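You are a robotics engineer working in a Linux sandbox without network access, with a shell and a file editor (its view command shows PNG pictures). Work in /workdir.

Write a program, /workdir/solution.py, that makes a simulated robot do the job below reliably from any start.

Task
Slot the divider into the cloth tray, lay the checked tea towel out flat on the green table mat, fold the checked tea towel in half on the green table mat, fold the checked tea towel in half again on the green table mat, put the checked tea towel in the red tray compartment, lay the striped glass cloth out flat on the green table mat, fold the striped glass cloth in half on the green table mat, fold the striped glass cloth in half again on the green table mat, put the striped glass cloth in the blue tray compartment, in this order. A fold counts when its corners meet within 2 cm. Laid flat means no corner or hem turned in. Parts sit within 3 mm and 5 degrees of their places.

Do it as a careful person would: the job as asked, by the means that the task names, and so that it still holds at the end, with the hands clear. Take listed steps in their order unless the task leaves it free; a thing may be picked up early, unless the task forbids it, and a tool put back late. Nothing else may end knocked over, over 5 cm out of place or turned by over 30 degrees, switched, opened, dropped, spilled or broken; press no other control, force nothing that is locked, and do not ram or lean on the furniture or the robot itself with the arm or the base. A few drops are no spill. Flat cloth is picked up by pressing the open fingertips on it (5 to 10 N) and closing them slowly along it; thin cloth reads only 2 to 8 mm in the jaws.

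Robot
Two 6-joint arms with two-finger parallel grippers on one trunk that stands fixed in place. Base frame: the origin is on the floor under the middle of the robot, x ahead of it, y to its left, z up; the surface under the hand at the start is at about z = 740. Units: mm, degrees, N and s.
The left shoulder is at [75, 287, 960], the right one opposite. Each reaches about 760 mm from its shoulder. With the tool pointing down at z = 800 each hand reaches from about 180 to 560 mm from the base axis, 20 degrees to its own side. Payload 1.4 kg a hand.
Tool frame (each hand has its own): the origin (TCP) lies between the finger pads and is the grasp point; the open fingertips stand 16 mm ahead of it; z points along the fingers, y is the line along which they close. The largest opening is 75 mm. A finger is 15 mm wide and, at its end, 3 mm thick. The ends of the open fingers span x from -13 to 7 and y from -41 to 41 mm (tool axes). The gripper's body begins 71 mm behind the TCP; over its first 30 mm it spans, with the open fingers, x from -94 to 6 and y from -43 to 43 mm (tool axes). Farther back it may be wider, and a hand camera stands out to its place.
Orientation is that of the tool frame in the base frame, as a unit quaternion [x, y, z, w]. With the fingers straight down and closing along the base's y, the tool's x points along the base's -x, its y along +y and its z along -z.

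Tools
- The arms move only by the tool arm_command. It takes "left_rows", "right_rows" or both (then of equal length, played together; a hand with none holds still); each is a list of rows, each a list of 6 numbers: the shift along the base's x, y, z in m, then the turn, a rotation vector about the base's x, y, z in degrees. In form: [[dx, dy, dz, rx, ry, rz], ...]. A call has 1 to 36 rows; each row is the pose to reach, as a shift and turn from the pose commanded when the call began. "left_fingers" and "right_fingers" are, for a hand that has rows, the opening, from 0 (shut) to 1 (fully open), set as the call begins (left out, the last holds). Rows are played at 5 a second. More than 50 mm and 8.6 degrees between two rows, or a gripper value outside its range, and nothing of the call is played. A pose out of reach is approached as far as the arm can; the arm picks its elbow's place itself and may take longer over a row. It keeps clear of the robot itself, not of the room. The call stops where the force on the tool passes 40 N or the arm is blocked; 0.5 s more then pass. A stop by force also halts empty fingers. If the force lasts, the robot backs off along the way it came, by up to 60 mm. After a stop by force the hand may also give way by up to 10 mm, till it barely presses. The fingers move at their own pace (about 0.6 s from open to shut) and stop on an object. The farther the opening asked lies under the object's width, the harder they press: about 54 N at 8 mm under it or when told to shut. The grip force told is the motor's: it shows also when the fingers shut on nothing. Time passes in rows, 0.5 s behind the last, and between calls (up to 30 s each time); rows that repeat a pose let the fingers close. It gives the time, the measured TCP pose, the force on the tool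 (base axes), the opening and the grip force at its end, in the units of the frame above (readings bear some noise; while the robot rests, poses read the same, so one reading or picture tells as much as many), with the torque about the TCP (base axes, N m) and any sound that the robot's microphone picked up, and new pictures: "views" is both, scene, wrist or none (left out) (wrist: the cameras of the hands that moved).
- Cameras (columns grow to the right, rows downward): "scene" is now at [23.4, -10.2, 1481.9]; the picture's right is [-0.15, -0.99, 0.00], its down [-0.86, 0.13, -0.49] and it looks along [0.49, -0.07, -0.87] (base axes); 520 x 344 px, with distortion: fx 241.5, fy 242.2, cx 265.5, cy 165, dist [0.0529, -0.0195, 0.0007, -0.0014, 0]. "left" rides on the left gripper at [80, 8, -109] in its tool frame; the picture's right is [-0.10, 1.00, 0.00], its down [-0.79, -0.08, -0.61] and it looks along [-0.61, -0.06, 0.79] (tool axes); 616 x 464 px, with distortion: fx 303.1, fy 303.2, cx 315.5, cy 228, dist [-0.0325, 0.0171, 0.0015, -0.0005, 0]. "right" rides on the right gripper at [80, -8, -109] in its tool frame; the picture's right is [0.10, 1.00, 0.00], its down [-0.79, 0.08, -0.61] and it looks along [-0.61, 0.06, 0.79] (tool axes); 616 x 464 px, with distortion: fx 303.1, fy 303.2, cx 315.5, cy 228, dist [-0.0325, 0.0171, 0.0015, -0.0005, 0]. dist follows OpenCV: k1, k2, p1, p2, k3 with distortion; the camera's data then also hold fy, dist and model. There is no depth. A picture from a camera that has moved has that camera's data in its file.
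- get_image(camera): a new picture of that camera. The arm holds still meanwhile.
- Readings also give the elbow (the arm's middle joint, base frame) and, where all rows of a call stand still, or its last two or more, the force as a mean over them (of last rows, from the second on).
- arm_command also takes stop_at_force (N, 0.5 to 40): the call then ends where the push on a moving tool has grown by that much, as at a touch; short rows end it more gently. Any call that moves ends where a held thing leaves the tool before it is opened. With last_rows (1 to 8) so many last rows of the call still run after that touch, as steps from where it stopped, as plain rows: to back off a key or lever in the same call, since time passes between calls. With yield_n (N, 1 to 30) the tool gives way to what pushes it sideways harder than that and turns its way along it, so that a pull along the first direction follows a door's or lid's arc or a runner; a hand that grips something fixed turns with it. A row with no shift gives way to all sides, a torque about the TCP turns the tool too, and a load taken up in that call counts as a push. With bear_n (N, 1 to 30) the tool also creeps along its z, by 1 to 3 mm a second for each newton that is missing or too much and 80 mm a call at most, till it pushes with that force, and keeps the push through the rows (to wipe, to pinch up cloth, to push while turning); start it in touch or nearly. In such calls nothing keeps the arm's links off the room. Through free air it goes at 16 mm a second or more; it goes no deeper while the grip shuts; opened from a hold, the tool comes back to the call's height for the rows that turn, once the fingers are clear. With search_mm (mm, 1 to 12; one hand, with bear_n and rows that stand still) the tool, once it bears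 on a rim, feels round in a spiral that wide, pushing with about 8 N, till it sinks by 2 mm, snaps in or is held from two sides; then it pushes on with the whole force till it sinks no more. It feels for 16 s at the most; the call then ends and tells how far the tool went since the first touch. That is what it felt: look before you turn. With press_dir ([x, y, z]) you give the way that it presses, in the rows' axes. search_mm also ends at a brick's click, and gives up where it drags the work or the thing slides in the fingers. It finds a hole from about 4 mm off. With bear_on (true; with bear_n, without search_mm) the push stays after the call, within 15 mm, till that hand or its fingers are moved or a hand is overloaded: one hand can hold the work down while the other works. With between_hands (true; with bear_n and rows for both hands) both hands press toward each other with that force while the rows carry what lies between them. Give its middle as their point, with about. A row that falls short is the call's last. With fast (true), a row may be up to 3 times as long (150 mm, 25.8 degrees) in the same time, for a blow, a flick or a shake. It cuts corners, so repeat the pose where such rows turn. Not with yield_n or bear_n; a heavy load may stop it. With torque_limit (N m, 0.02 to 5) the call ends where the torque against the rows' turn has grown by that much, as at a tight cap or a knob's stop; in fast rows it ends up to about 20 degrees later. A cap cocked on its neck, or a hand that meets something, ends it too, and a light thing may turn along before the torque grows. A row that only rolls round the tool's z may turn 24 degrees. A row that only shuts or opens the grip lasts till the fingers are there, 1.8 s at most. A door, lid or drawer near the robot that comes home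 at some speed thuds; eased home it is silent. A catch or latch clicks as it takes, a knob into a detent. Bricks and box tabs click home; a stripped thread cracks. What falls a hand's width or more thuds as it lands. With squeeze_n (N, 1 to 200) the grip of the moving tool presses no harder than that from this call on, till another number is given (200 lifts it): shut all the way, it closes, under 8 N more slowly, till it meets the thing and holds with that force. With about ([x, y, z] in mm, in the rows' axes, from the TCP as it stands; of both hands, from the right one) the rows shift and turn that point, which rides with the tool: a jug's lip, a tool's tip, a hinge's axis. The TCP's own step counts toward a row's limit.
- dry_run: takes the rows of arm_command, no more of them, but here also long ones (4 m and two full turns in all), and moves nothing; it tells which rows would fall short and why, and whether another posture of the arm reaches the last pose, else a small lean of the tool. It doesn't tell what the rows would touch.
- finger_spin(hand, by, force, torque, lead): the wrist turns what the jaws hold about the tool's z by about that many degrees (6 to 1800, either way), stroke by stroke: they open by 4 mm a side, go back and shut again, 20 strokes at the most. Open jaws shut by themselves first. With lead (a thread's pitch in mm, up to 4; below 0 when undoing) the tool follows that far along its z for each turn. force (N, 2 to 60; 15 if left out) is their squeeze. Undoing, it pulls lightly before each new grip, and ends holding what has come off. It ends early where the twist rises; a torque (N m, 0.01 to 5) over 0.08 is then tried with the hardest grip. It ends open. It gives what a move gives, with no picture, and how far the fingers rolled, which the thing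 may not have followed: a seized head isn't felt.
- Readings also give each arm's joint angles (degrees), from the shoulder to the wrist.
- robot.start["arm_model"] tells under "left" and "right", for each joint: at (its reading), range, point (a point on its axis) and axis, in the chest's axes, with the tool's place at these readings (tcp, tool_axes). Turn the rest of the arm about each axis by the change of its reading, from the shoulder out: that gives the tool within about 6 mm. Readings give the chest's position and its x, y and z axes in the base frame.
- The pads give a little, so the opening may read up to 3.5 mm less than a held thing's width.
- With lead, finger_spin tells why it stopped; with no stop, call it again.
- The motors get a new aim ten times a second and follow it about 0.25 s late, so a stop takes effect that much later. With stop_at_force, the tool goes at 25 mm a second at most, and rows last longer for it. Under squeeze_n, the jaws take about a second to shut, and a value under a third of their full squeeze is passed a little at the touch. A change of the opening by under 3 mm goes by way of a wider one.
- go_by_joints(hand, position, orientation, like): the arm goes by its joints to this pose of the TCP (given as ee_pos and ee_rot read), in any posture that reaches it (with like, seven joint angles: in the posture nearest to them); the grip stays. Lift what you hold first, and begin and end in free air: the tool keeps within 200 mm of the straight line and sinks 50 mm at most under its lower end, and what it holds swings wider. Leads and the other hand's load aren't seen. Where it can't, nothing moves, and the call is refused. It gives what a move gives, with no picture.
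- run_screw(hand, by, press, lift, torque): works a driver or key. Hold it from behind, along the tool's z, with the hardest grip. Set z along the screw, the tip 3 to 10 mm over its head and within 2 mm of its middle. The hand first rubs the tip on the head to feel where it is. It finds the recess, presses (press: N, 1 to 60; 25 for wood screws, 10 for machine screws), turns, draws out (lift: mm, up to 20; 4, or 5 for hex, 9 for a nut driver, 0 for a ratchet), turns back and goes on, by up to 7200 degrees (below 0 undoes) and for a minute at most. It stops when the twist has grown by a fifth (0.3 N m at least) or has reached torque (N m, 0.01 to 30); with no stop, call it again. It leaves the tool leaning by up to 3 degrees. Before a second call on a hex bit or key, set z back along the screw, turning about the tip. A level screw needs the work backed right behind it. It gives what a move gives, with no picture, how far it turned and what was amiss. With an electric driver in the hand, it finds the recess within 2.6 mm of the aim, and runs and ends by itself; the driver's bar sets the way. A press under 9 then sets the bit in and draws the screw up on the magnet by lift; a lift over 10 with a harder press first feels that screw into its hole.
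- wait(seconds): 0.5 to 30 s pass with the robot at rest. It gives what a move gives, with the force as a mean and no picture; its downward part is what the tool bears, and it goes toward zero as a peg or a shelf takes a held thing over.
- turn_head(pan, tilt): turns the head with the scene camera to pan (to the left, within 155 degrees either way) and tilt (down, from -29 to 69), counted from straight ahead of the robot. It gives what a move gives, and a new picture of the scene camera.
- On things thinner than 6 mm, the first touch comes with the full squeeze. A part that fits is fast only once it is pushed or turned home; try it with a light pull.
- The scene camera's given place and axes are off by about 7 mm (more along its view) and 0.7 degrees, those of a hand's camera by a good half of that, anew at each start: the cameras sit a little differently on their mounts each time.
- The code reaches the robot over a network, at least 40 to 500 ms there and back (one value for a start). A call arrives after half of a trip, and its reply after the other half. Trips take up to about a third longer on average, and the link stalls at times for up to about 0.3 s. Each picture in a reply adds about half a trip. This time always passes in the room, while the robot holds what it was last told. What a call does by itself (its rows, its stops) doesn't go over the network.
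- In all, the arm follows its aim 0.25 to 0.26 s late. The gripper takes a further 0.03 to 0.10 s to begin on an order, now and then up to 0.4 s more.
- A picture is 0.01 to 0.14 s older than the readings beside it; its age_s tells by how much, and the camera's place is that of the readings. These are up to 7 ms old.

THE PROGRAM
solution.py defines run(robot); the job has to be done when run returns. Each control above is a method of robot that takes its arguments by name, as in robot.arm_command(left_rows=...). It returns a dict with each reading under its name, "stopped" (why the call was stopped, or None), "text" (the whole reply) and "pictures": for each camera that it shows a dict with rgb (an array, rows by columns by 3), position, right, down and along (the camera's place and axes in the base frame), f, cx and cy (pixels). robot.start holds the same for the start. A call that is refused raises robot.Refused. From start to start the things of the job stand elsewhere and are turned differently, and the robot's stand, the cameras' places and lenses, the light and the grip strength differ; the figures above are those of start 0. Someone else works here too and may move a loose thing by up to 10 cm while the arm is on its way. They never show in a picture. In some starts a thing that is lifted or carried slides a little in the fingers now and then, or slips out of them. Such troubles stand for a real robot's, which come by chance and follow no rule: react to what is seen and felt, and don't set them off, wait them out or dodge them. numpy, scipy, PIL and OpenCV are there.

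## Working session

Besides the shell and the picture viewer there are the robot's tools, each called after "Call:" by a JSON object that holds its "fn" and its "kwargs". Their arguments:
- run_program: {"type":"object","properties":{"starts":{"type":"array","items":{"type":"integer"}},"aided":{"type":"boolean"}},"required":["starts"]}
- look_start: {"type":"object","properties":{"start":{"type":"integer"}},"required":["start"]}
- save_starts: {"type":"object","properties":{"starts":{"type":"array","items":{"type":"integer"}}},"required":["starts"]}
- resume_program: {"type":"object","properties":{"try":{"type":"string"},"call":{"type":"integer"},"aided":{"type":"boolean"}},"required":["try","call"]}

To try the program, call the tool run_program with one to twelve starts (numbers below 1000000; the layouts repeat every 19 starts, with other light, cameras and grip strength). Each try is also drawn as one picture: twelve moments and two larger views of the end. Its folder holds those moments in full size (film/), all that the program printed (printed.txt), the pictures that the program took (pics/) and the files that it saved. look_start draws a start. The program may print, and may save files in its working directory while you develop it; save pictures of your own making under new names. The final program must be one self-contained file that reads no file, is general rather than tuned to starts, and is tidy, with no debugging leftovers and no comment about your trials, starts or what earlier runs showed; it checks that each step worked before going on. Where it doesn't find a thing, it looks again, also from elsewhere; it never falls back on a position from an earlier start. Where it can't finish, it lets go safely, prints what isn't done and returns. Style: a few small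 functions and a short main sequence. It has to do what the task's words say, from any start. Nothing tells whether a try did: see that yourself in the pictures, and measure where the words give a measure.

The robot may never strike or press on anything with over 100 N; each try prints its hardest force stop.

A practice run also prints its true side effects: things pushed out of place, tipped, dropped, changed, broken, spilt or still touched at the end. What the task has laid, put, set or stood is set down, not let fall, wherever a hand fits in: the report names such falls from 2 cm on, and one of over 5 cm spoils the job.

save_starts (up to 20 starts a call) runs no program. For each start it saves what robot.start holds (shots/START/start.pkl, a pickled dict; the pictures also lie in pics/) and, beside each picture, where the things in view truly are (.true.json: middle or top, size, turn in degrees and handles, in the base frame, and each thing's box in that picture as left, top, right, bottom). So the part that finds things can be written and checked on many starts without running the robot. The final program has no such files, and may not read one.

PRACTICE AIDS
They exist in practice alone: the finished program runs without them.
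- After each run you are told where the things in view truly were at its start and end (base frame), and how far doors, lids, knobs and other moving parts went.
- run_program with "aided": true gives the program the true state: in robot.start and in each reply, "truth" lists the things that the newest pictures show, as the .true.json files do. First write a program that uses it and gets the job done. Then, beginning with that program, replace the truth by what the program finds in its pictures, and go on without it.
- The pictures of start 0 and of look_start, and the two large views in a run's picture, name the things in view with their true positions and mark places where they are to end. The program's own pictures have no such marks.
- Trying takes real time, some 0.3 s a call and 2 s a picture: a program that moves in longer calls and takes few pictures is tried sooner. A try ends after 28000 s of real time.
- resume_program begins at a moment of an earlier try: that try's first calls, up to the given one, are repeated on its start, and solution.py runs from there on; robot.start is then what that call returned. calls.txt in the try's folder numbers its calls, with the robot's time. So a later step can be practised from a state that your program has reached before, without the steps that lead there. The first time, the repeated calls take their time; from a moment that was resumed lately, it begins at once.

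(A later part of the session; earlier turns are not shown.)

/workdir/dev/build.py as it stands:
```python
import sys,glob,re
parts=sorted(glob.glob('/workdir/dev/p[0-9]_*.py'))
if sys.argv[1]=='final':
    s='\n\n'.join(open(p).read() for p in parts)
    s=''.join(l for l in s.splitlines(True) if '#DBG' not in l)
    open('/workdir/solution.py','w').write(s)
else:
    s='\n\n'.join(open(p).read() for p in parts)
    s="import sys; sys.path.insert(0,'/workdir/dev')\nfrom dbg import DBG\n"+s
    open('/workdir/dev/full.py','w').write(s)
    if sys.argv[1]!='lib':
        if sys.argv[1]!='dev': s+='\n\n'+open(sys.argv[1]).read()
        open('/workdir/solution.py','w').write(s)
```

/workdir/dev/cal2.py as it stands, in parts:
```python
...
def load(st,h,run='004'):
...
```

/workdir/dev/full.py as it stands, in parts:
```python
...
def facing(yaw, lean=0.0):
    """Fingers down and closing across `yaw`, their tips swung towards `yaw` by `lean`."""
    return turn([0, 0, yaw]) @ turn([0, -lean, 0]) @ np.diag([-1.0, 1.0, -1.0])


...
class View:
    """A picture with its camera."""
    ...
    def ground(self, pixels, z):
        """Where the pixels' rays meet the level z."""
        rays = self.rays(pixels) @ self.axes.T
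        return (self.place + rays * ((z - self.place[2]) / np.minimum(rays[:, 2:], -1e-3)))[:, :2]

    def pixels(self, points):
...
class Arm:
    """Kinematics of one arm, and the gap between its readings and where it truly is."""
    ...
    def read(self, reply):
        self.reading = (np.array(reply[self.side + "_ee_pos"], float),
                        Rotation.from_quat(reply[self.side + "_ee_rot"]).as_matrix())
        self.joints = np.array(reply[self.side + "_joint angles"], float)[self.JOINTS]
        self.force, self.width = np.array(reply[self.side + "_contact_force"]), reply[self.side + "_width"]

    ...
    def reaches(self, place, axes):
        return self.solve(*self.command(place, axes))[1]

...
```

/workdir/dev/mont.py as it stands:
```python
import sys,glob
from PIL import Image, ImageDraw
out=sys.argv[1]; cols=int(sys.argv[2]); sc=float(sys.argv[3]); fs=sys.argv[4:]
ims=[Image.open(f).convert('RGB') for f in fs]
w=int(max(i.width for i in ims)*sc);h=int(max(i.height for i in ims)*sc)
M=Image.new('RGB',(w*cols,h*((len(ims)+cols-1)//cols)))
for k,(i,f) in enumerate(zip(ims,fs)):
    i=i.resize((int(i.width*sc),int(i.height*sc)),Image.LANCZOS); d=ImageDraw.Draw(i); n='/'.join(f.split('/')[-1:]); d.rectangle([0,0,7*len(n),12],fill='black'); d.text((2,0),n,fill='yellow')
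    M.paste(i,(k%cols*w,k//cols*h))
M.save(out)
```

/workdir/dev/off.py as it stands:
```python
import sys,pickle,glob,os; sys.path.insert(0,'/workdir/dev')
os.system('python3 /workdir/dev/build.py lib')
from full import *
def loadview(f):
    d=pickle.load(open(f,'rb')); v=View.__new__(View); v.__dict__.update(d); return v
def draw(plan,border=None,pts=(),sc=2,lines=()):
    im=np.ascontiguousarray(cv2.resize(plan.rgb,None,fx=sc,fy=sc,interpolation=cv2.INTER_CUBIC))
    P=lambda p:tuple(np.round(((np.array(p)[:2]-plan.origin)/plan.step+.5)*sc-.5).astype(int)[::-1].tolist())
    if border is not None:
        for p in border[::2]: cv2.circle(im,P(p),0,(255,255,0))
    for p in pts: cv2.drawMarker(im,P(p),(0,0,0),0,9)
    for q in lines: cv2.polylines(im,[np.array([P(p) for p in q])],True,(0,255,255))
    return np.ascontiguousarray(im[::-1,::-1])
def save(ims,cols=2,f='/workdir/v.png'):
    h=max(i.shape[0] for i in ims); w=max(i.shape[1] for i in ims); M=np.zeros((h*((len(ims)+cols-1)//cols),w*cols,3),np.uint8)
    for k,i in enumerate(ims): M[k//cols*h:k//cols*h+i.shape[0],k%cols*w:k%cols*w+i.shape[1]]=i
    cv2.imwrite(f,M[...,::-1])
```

View /workdir/v.png

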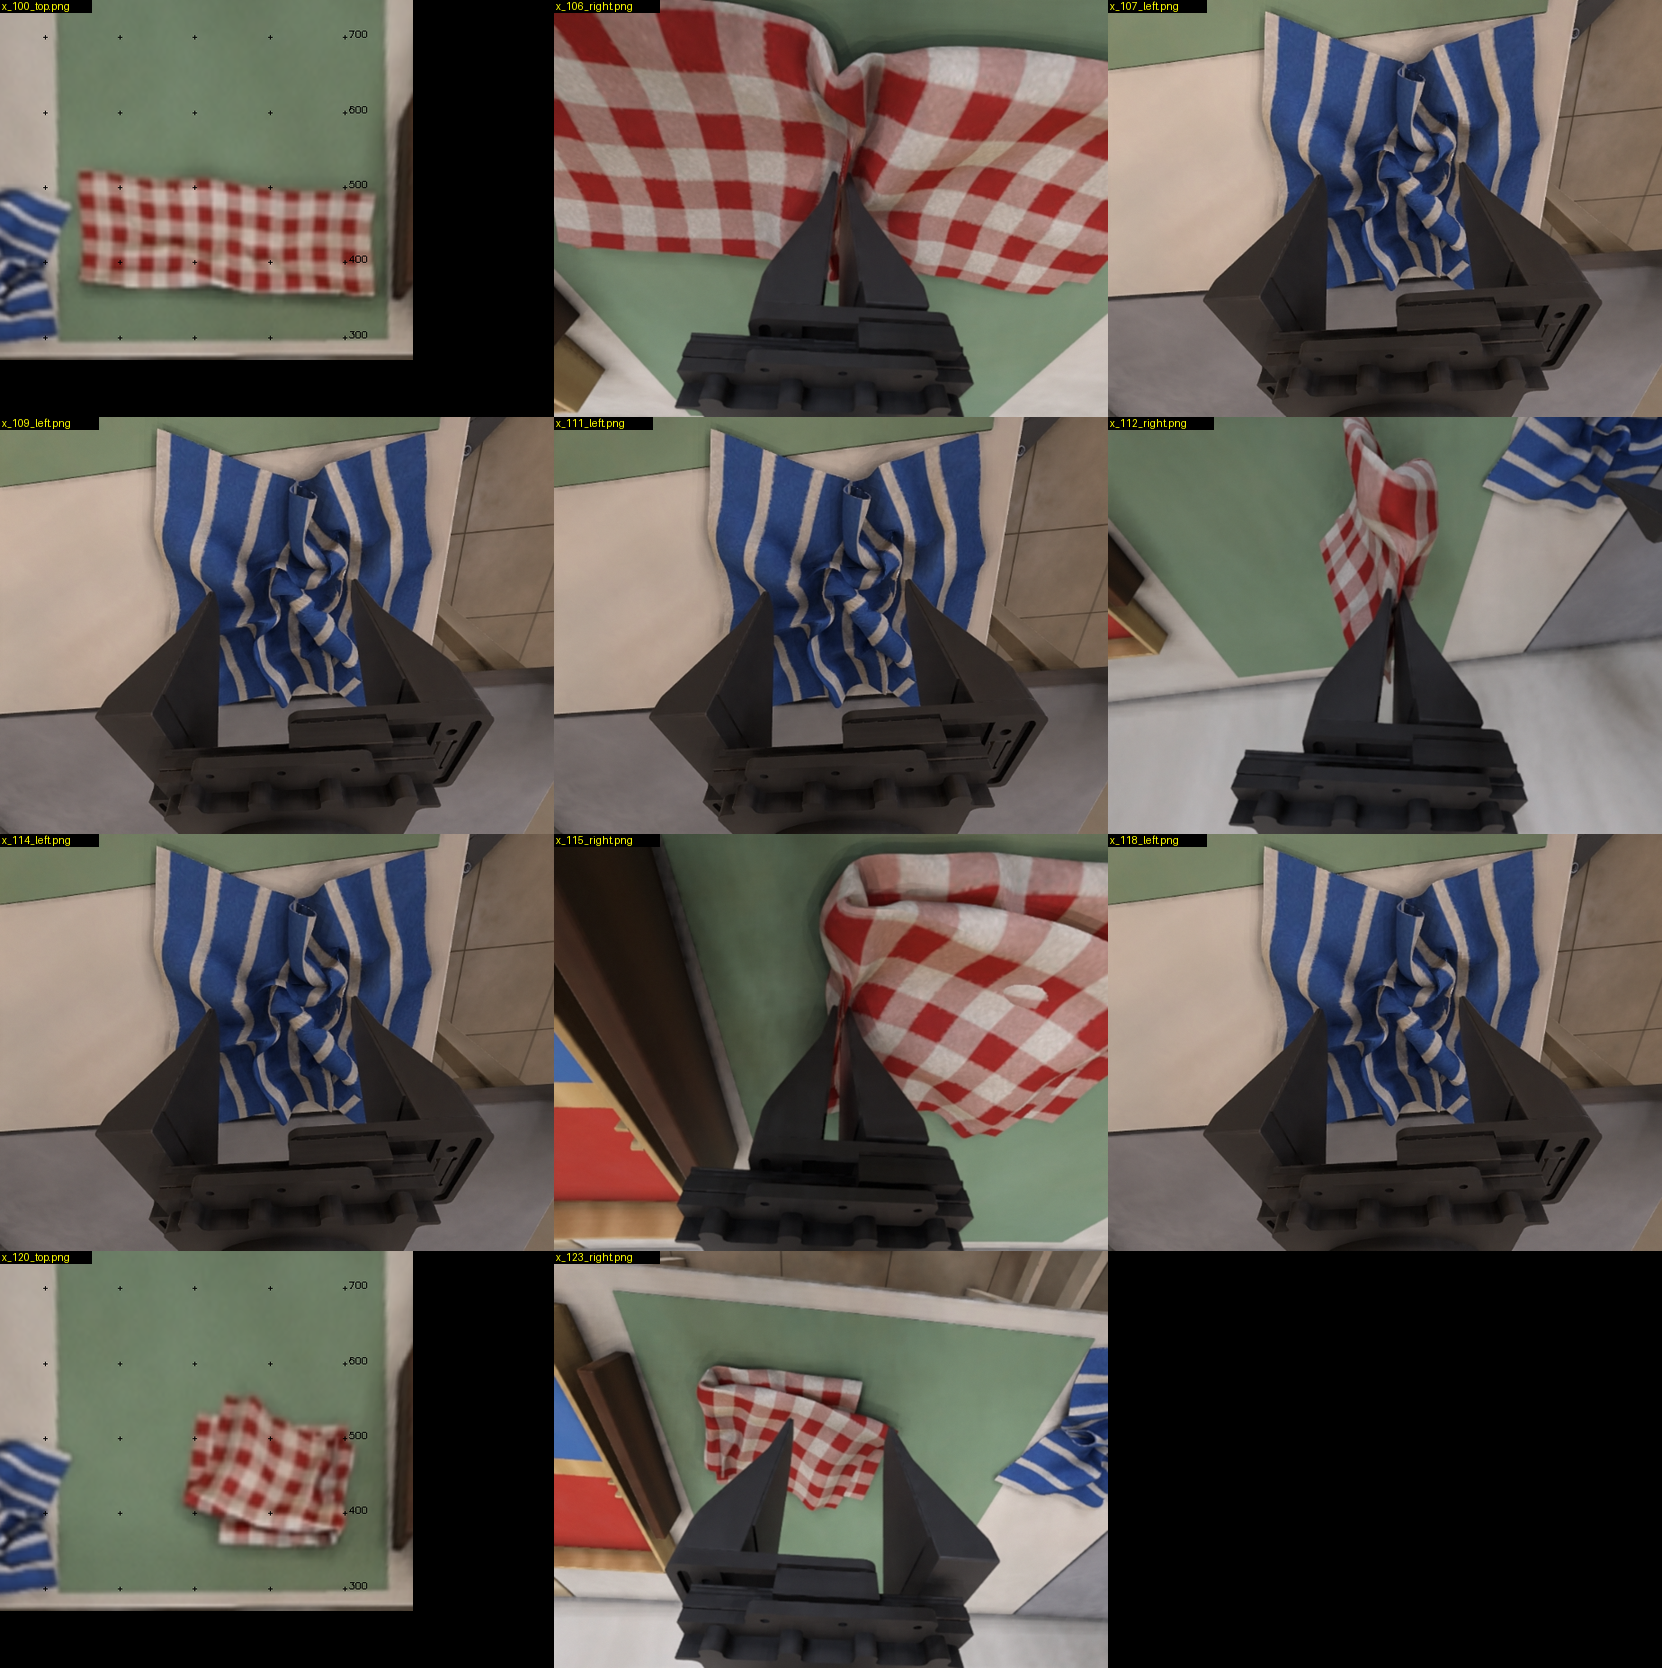

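```bash
cd /workdir; ls runs/003_start0/pics | grep png | tr '\n' ' '; python3 dev/mont.py v.png 3 0.9 $(ls runs/003_start0/pics/*right.png | head -9); cat runs/003_start0/solution.py | head -50
```

```text
000_left.png 000_right.png 000_scene.png 002_left.png 004_left.png 006_right.png 009_right.png 011_right.png 013_right.png 017_scene.png import numpy as np, pickle, os, time
from scipy.spatial.transform import Rotation as Rot
DOWN=np.diag([-1.,1,-1])
def ori(yaw,tilt=0,az=0):
    a=np.radians(az)
    return Rot.from_rotvec(np.radians(tilt)*np.array([np.sin(a),-np.cos(a),0])).as_matrix()@Rot.from_euler('z',yaw,degrees=True).as_matrix()@DOWN
def run(robot):
    print(os.getcwd(), os.listdir('.'), os.path.exists('/workdir/dev/kin.py'), os.cpu_count())
    log=[]
    def go(h,p,R):
        t=time.time()
        try:
            r=robot.go_by_joints(hand=h,position=list(map(float,p)),orientation=Rot.from_matrix(R).as_quat().tolist())
            print('go',h,p,time.time()-t,'\n',r['text'])
        except robot.Refused as e: print('refused',h,p,e)
    def pic(c):
        t=time.time()
        r=robot.get_image(camera=c); log.append(r); print('pic',c,time.time()-t,list(r.keys()),r['text']); return r
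    go('left',[400,305,900],ori(0,25,0)); pic('left')
    go('left',[560,305,900],ori(0,30,0)); pic('left')
    go('right',[480,-420,880],ori(0,25,0)); pic('right')
    go('right',[480,-420,880],ori(90,0,0)); pic('right')
    go('right',[480,-420,880],ori(-90,0,0)); pic('right')
    go('right',[440,-261,860],ori(0,0,0)); pic('right')
    go('right',[200,-560,1000],ori(-60,0,0))
    go('left',[200,560,1000],ori(60,0,0))
    r=robot.turn_head(pan=0,tilt=55); log.append(r); print(r['text']); print(r.get('truth'))
    r=robot.arm_command(left_rows=[[0,0,-0.01*i,0,0,0] for i in range(1,5)],views='none'); print(r['text'])
    r=robot.dry_run(left_rows=[[0.6,-0.3,-0.2,0,0,0]]); print(r)
    pickle.dump(log,open('log.pkl','wb'))
```

View /workdir/v.png

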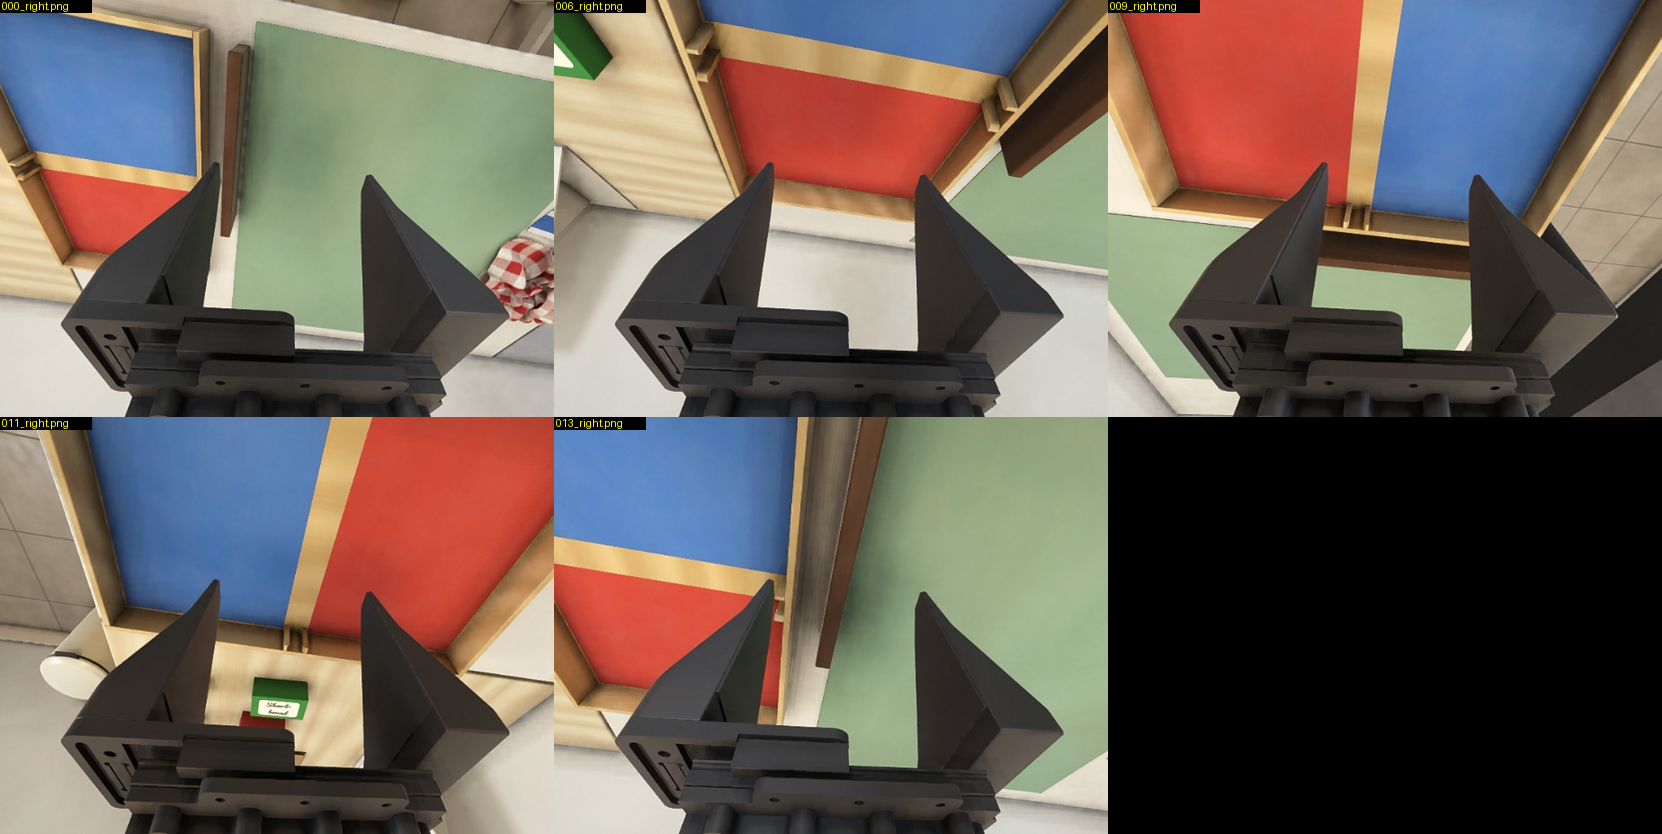

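```bash
cd /workdir; python3 - <<'EOF'
import cv2,numpy as np
a=cv2.imread('runs/003_start0/pics/006_right.png'); b=cv2.imread('runs/003_start0/pics/011_right.png'); c=cv2.imread('runs/003_start0/pics/009_right.png')
cr=lambda i,x,y:cv2.resize(i[y-50:y+50,x-60:x+60],None,fx=6,fy=6,interpolation=cv2.INTER_CUBIC)
cv2.imwrite('v.png',np.vstack([np.hstack([cr(a,165,60),cr(a,490,115)]),np.hstack([cr(b,330,240),cr(c,275,235)])]))
EOF
ls runs/014_start1/film
```

```text
00_98s.png
01_103s.png
02_117s.png
03_126s.png
04_133s.png
05_152s.png
06_164s.png
07_174s.png
08_184s.png
09_193s.png
10_216s.png
11_222s.png
```

View /workdir/v.png

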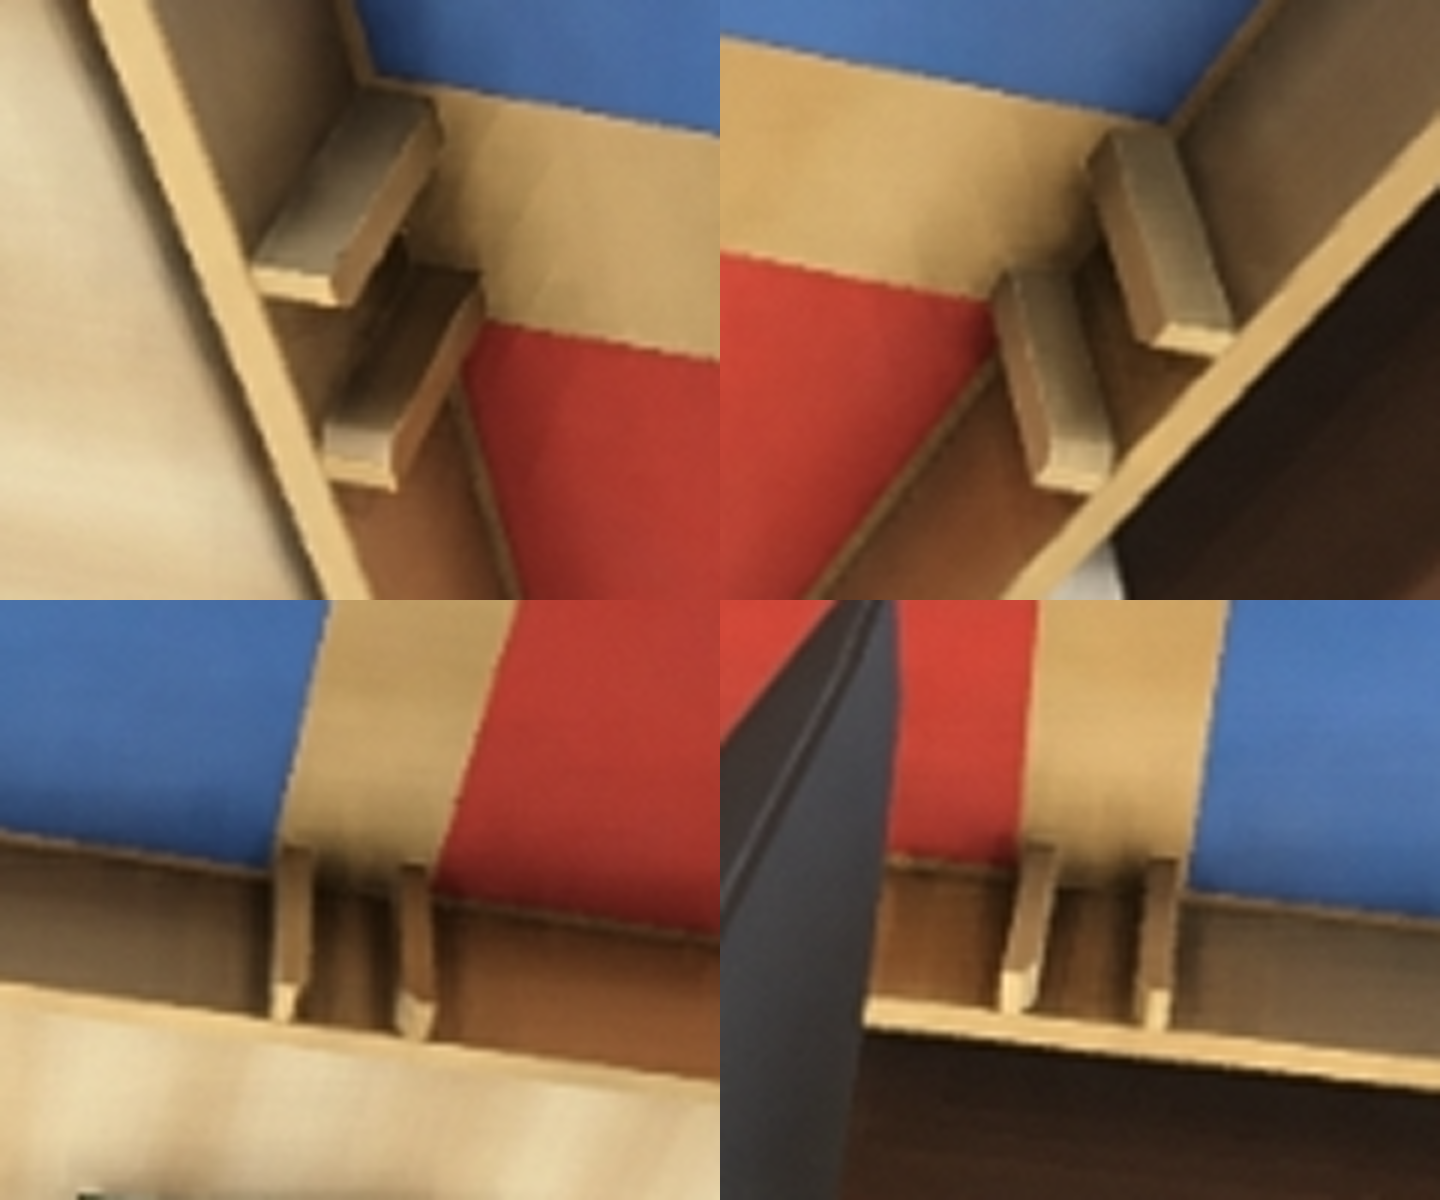

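View /workdir/runs/014_start1/film.png

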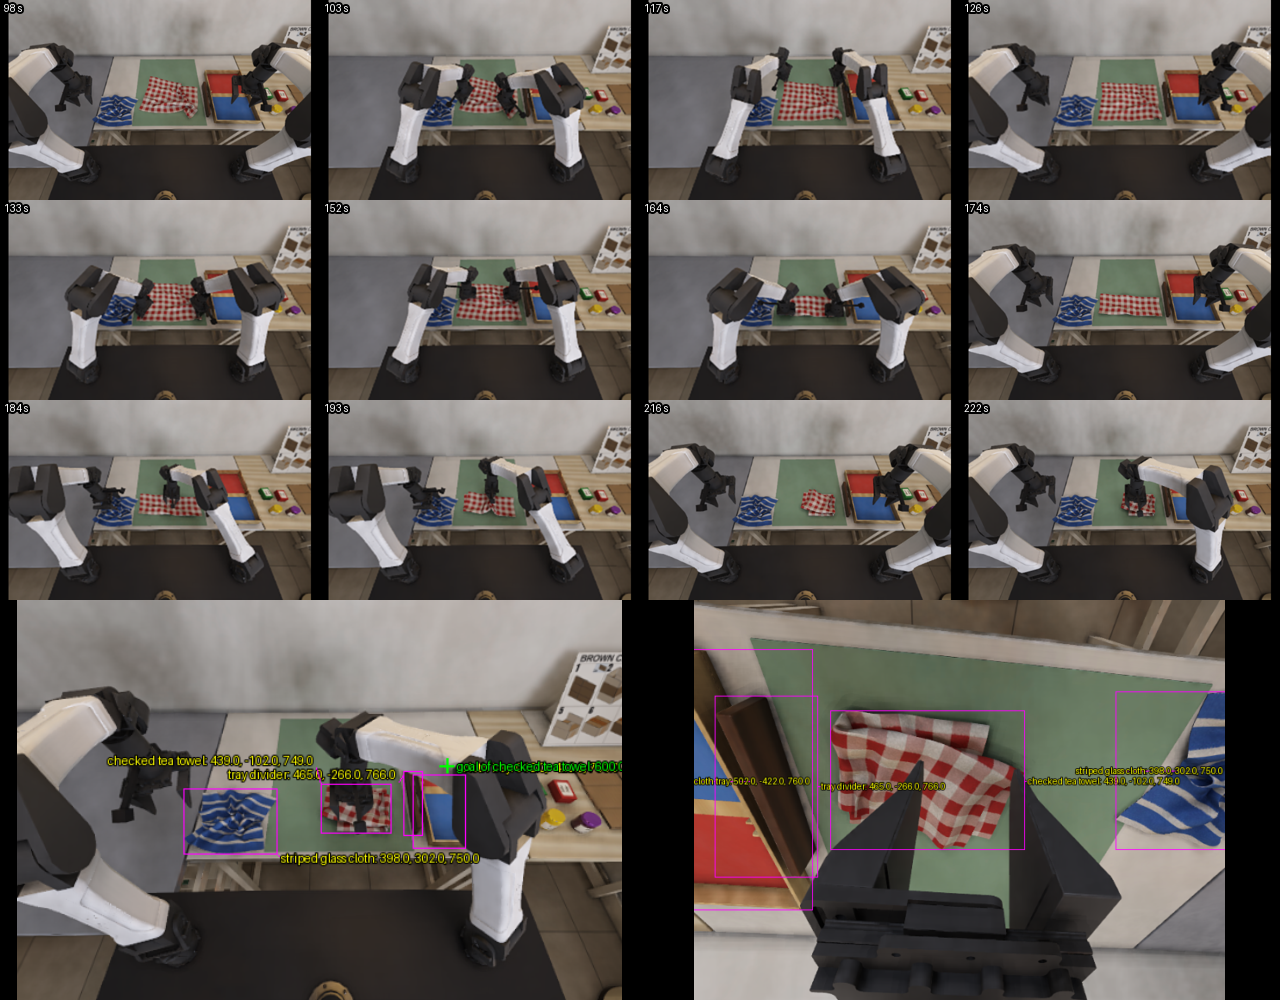

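```bash
cd /workdir; cat > /tmp/t.py <<'EOF'
exec(open('/workdir/dev/off.py').read())
import json
log=pickle.load(open('runs/003_start0/log.pkl','rb'))
v=View(log[2]['pictures']['right'])
# pixel coords from zooms (x0-60+u/6, y0-50+v/6)
Z=lambda x,y,u,w:(x-60+u/6-.42,y-50+w/6-.42)
pts=dict(blueL=Z(165,60,375,80),redL=Z(165,60,487,320),blueR=Z(490,115,1168-720,125),redR=Z(490,115,995-720,302),
 r1o=Z(165,60,432,100),r1i=Z(165,60,443,145),r2i=Z(165,60,478,272),r2o=Z(165,60,486,318))
for k,p in pts.items(): print(k,v.ground([p],746)[0])
v=View(log[4]['pictures']['right'])
for k,p in dict(blue=(272,868),ribo=(280,848),ribi=(310,850),rib2i=(400,865),rib2o=(428,868),red=(436,890)).items(): print(k,v.ground([Z(330,240,p[0],p[1]-600)],746)[0])
st=pickle.load(open('shots/0/start.pkl','rb')); R=Arm('right',st); L=Arm('left',st)
print(R.limits)
for s in range(19):
    t={x['name']:x for x in json.load(open(glob.glob(f'shots/{s}/pics/*scene.true.json')[0]))['things']}
    print(s,t['cloth tray']['centre'],t['cloth tray']['yaw'],t['tray divider']['centre'],t['tray divider']['yaw'])
for yaw in(-90,90):
  for lean in (-30,-15,0,15,30,45):
    out=[]
    for off in (0,40):
      for z in (790,830):
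        x=480
        while R.reaches(np.array([x,-425+off,z]),facing(yaw,lean)): x+=4
        out.append(x)
    print(yaw,lean,out)
EOF
python3 /tmp/t.py
```

```text
blueL [ 481.6 -525.2]
redL [ 509.3 -521.3]
blueR [ 499.7 -284.7]
redR [ 529.  -290.6]
r1o [ 483.1 -519.6]
r1i [ 488.  -519.9]
r2i [ 503.1 -520.5]
r2o [ 509.1 -521.3]
blue [ 490.5 -534.5]
ribo [ 491.4 -530. ]
ribi [ 496.6 -529.9]
rib2i [ 512.5 -531.8]
rib2o [ 517.5 -532. ]
red [ 519.6 -536.8]
[[-148.  173.]
 [ -88.  118.]
 [   2.  175.]
 [ -88.   88.]
 [   2.  178.]
 [-118.  118.]]
0 [504.0, -421.0, 760.0] -90.0 [436.0, -261.0, 766.0] 0.0
1 [502.0, -422.0, 760.0] -91.0 [465.0, -266.0, 766.0] -3.0
2 [505.0, -430.0, 760.0] -90.0 [456.0, -264.0, 766.0] 2.0
3 [505.0, -430.0, 760.0] -90.0 [501.0, -266.0, 766.0] -2.0
4 [499.0, -427.0, 760.0] -89.0 [570.0, -261.0, 766.0] -1.0
5 [537.0, -426.0, 760.0] -89.0 [466.0, -266.0, 766.0] -1.0
6 [505.0, -422.0, 760.0] -91.0 [475.0, -267.0, 766.0] 0.0
7 [523.0, -425.0, 760.0] -89.0 [465.0, -271.0, 766.0] 2.0
8 [573.0, -420.0, 760.0] -90.0 [467.0, -271.0, 766.0] 0.0
9 [559.0, -422.0, 760.0] -90.0 [475.0, -267.0, 766.0] 0.0
10 [544.0, -428.0, 760.0] -89.0 [487.0, -264.0, 766.0] 3.0
11 [507.0, -418.0, 760.0] -91.0 [485.0, -262.0, 766.0] 2.0
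12 [505.0, -430.0, 760.0] -90.0 [456.0, -270.0, 766.0] 3.0
13 [534.0, -419.0, 760.0] -91.0 [475.0, -267.0, 766.0] 0.0
14 [529.0, -422.0, 760.0] -92.0 [475.0, -267.0, 766.0] 0.0
15 [518.0, -425.0, 760.0] -89.0 [455.0, -270.0, 766.0] 1.0
16 [505.0, -430.0, 760.0] -90.0 [450.0, -275.0, 766.0] 1.0
17 [505.0, -430.0, 760.0] -90.0 [423.0, -267.0, 766.0] -1.0
18 [505.0, -430.0, 760.0] -90.0 [538.0, -266.0, 766.0] -1.0
-90 -30 [508, 492, 536, 524]
-90 -15 [544, 532, 560, 552]
-90 0 [564, 556, 576, 568]
-90 15 [580, 572, 588, 580]
-90 30 [592, 584, 596, 588]
-90 45 [600, 592, 596, 588]
90 -30 [596, 592, 592, 588]
90 -15 [596, 588, 596, 588]
90 0 [584, 580, 592, 584]
90 15 [572, 560, 580, 572]
90 30 [480, 480, 564, 548]
90 45 [480, 480, 480, 480]
```

```bash
cd /workdir; cat > /tmp/t.py <<'EOF'
exec(open('/workdir/dev/off.py').read())
ims=[]
for s in range(12):
    st=pickle.load(open(f'shots/{s}/start.pkl','rb')); v=View(st['pictures']['scene'])
    u,w=v.pixels([[500,-330,760]])[0].astype(int)
    ims.append(cv2.resize(v.rgb[w-65:w+65,u-60:u+75],None,fx=3,fy=3,interpolation=cv2.INTER_CUBIC))
save(ims,4)
EOF
python3 /tmp/t.py
```

```text
(no output)
```

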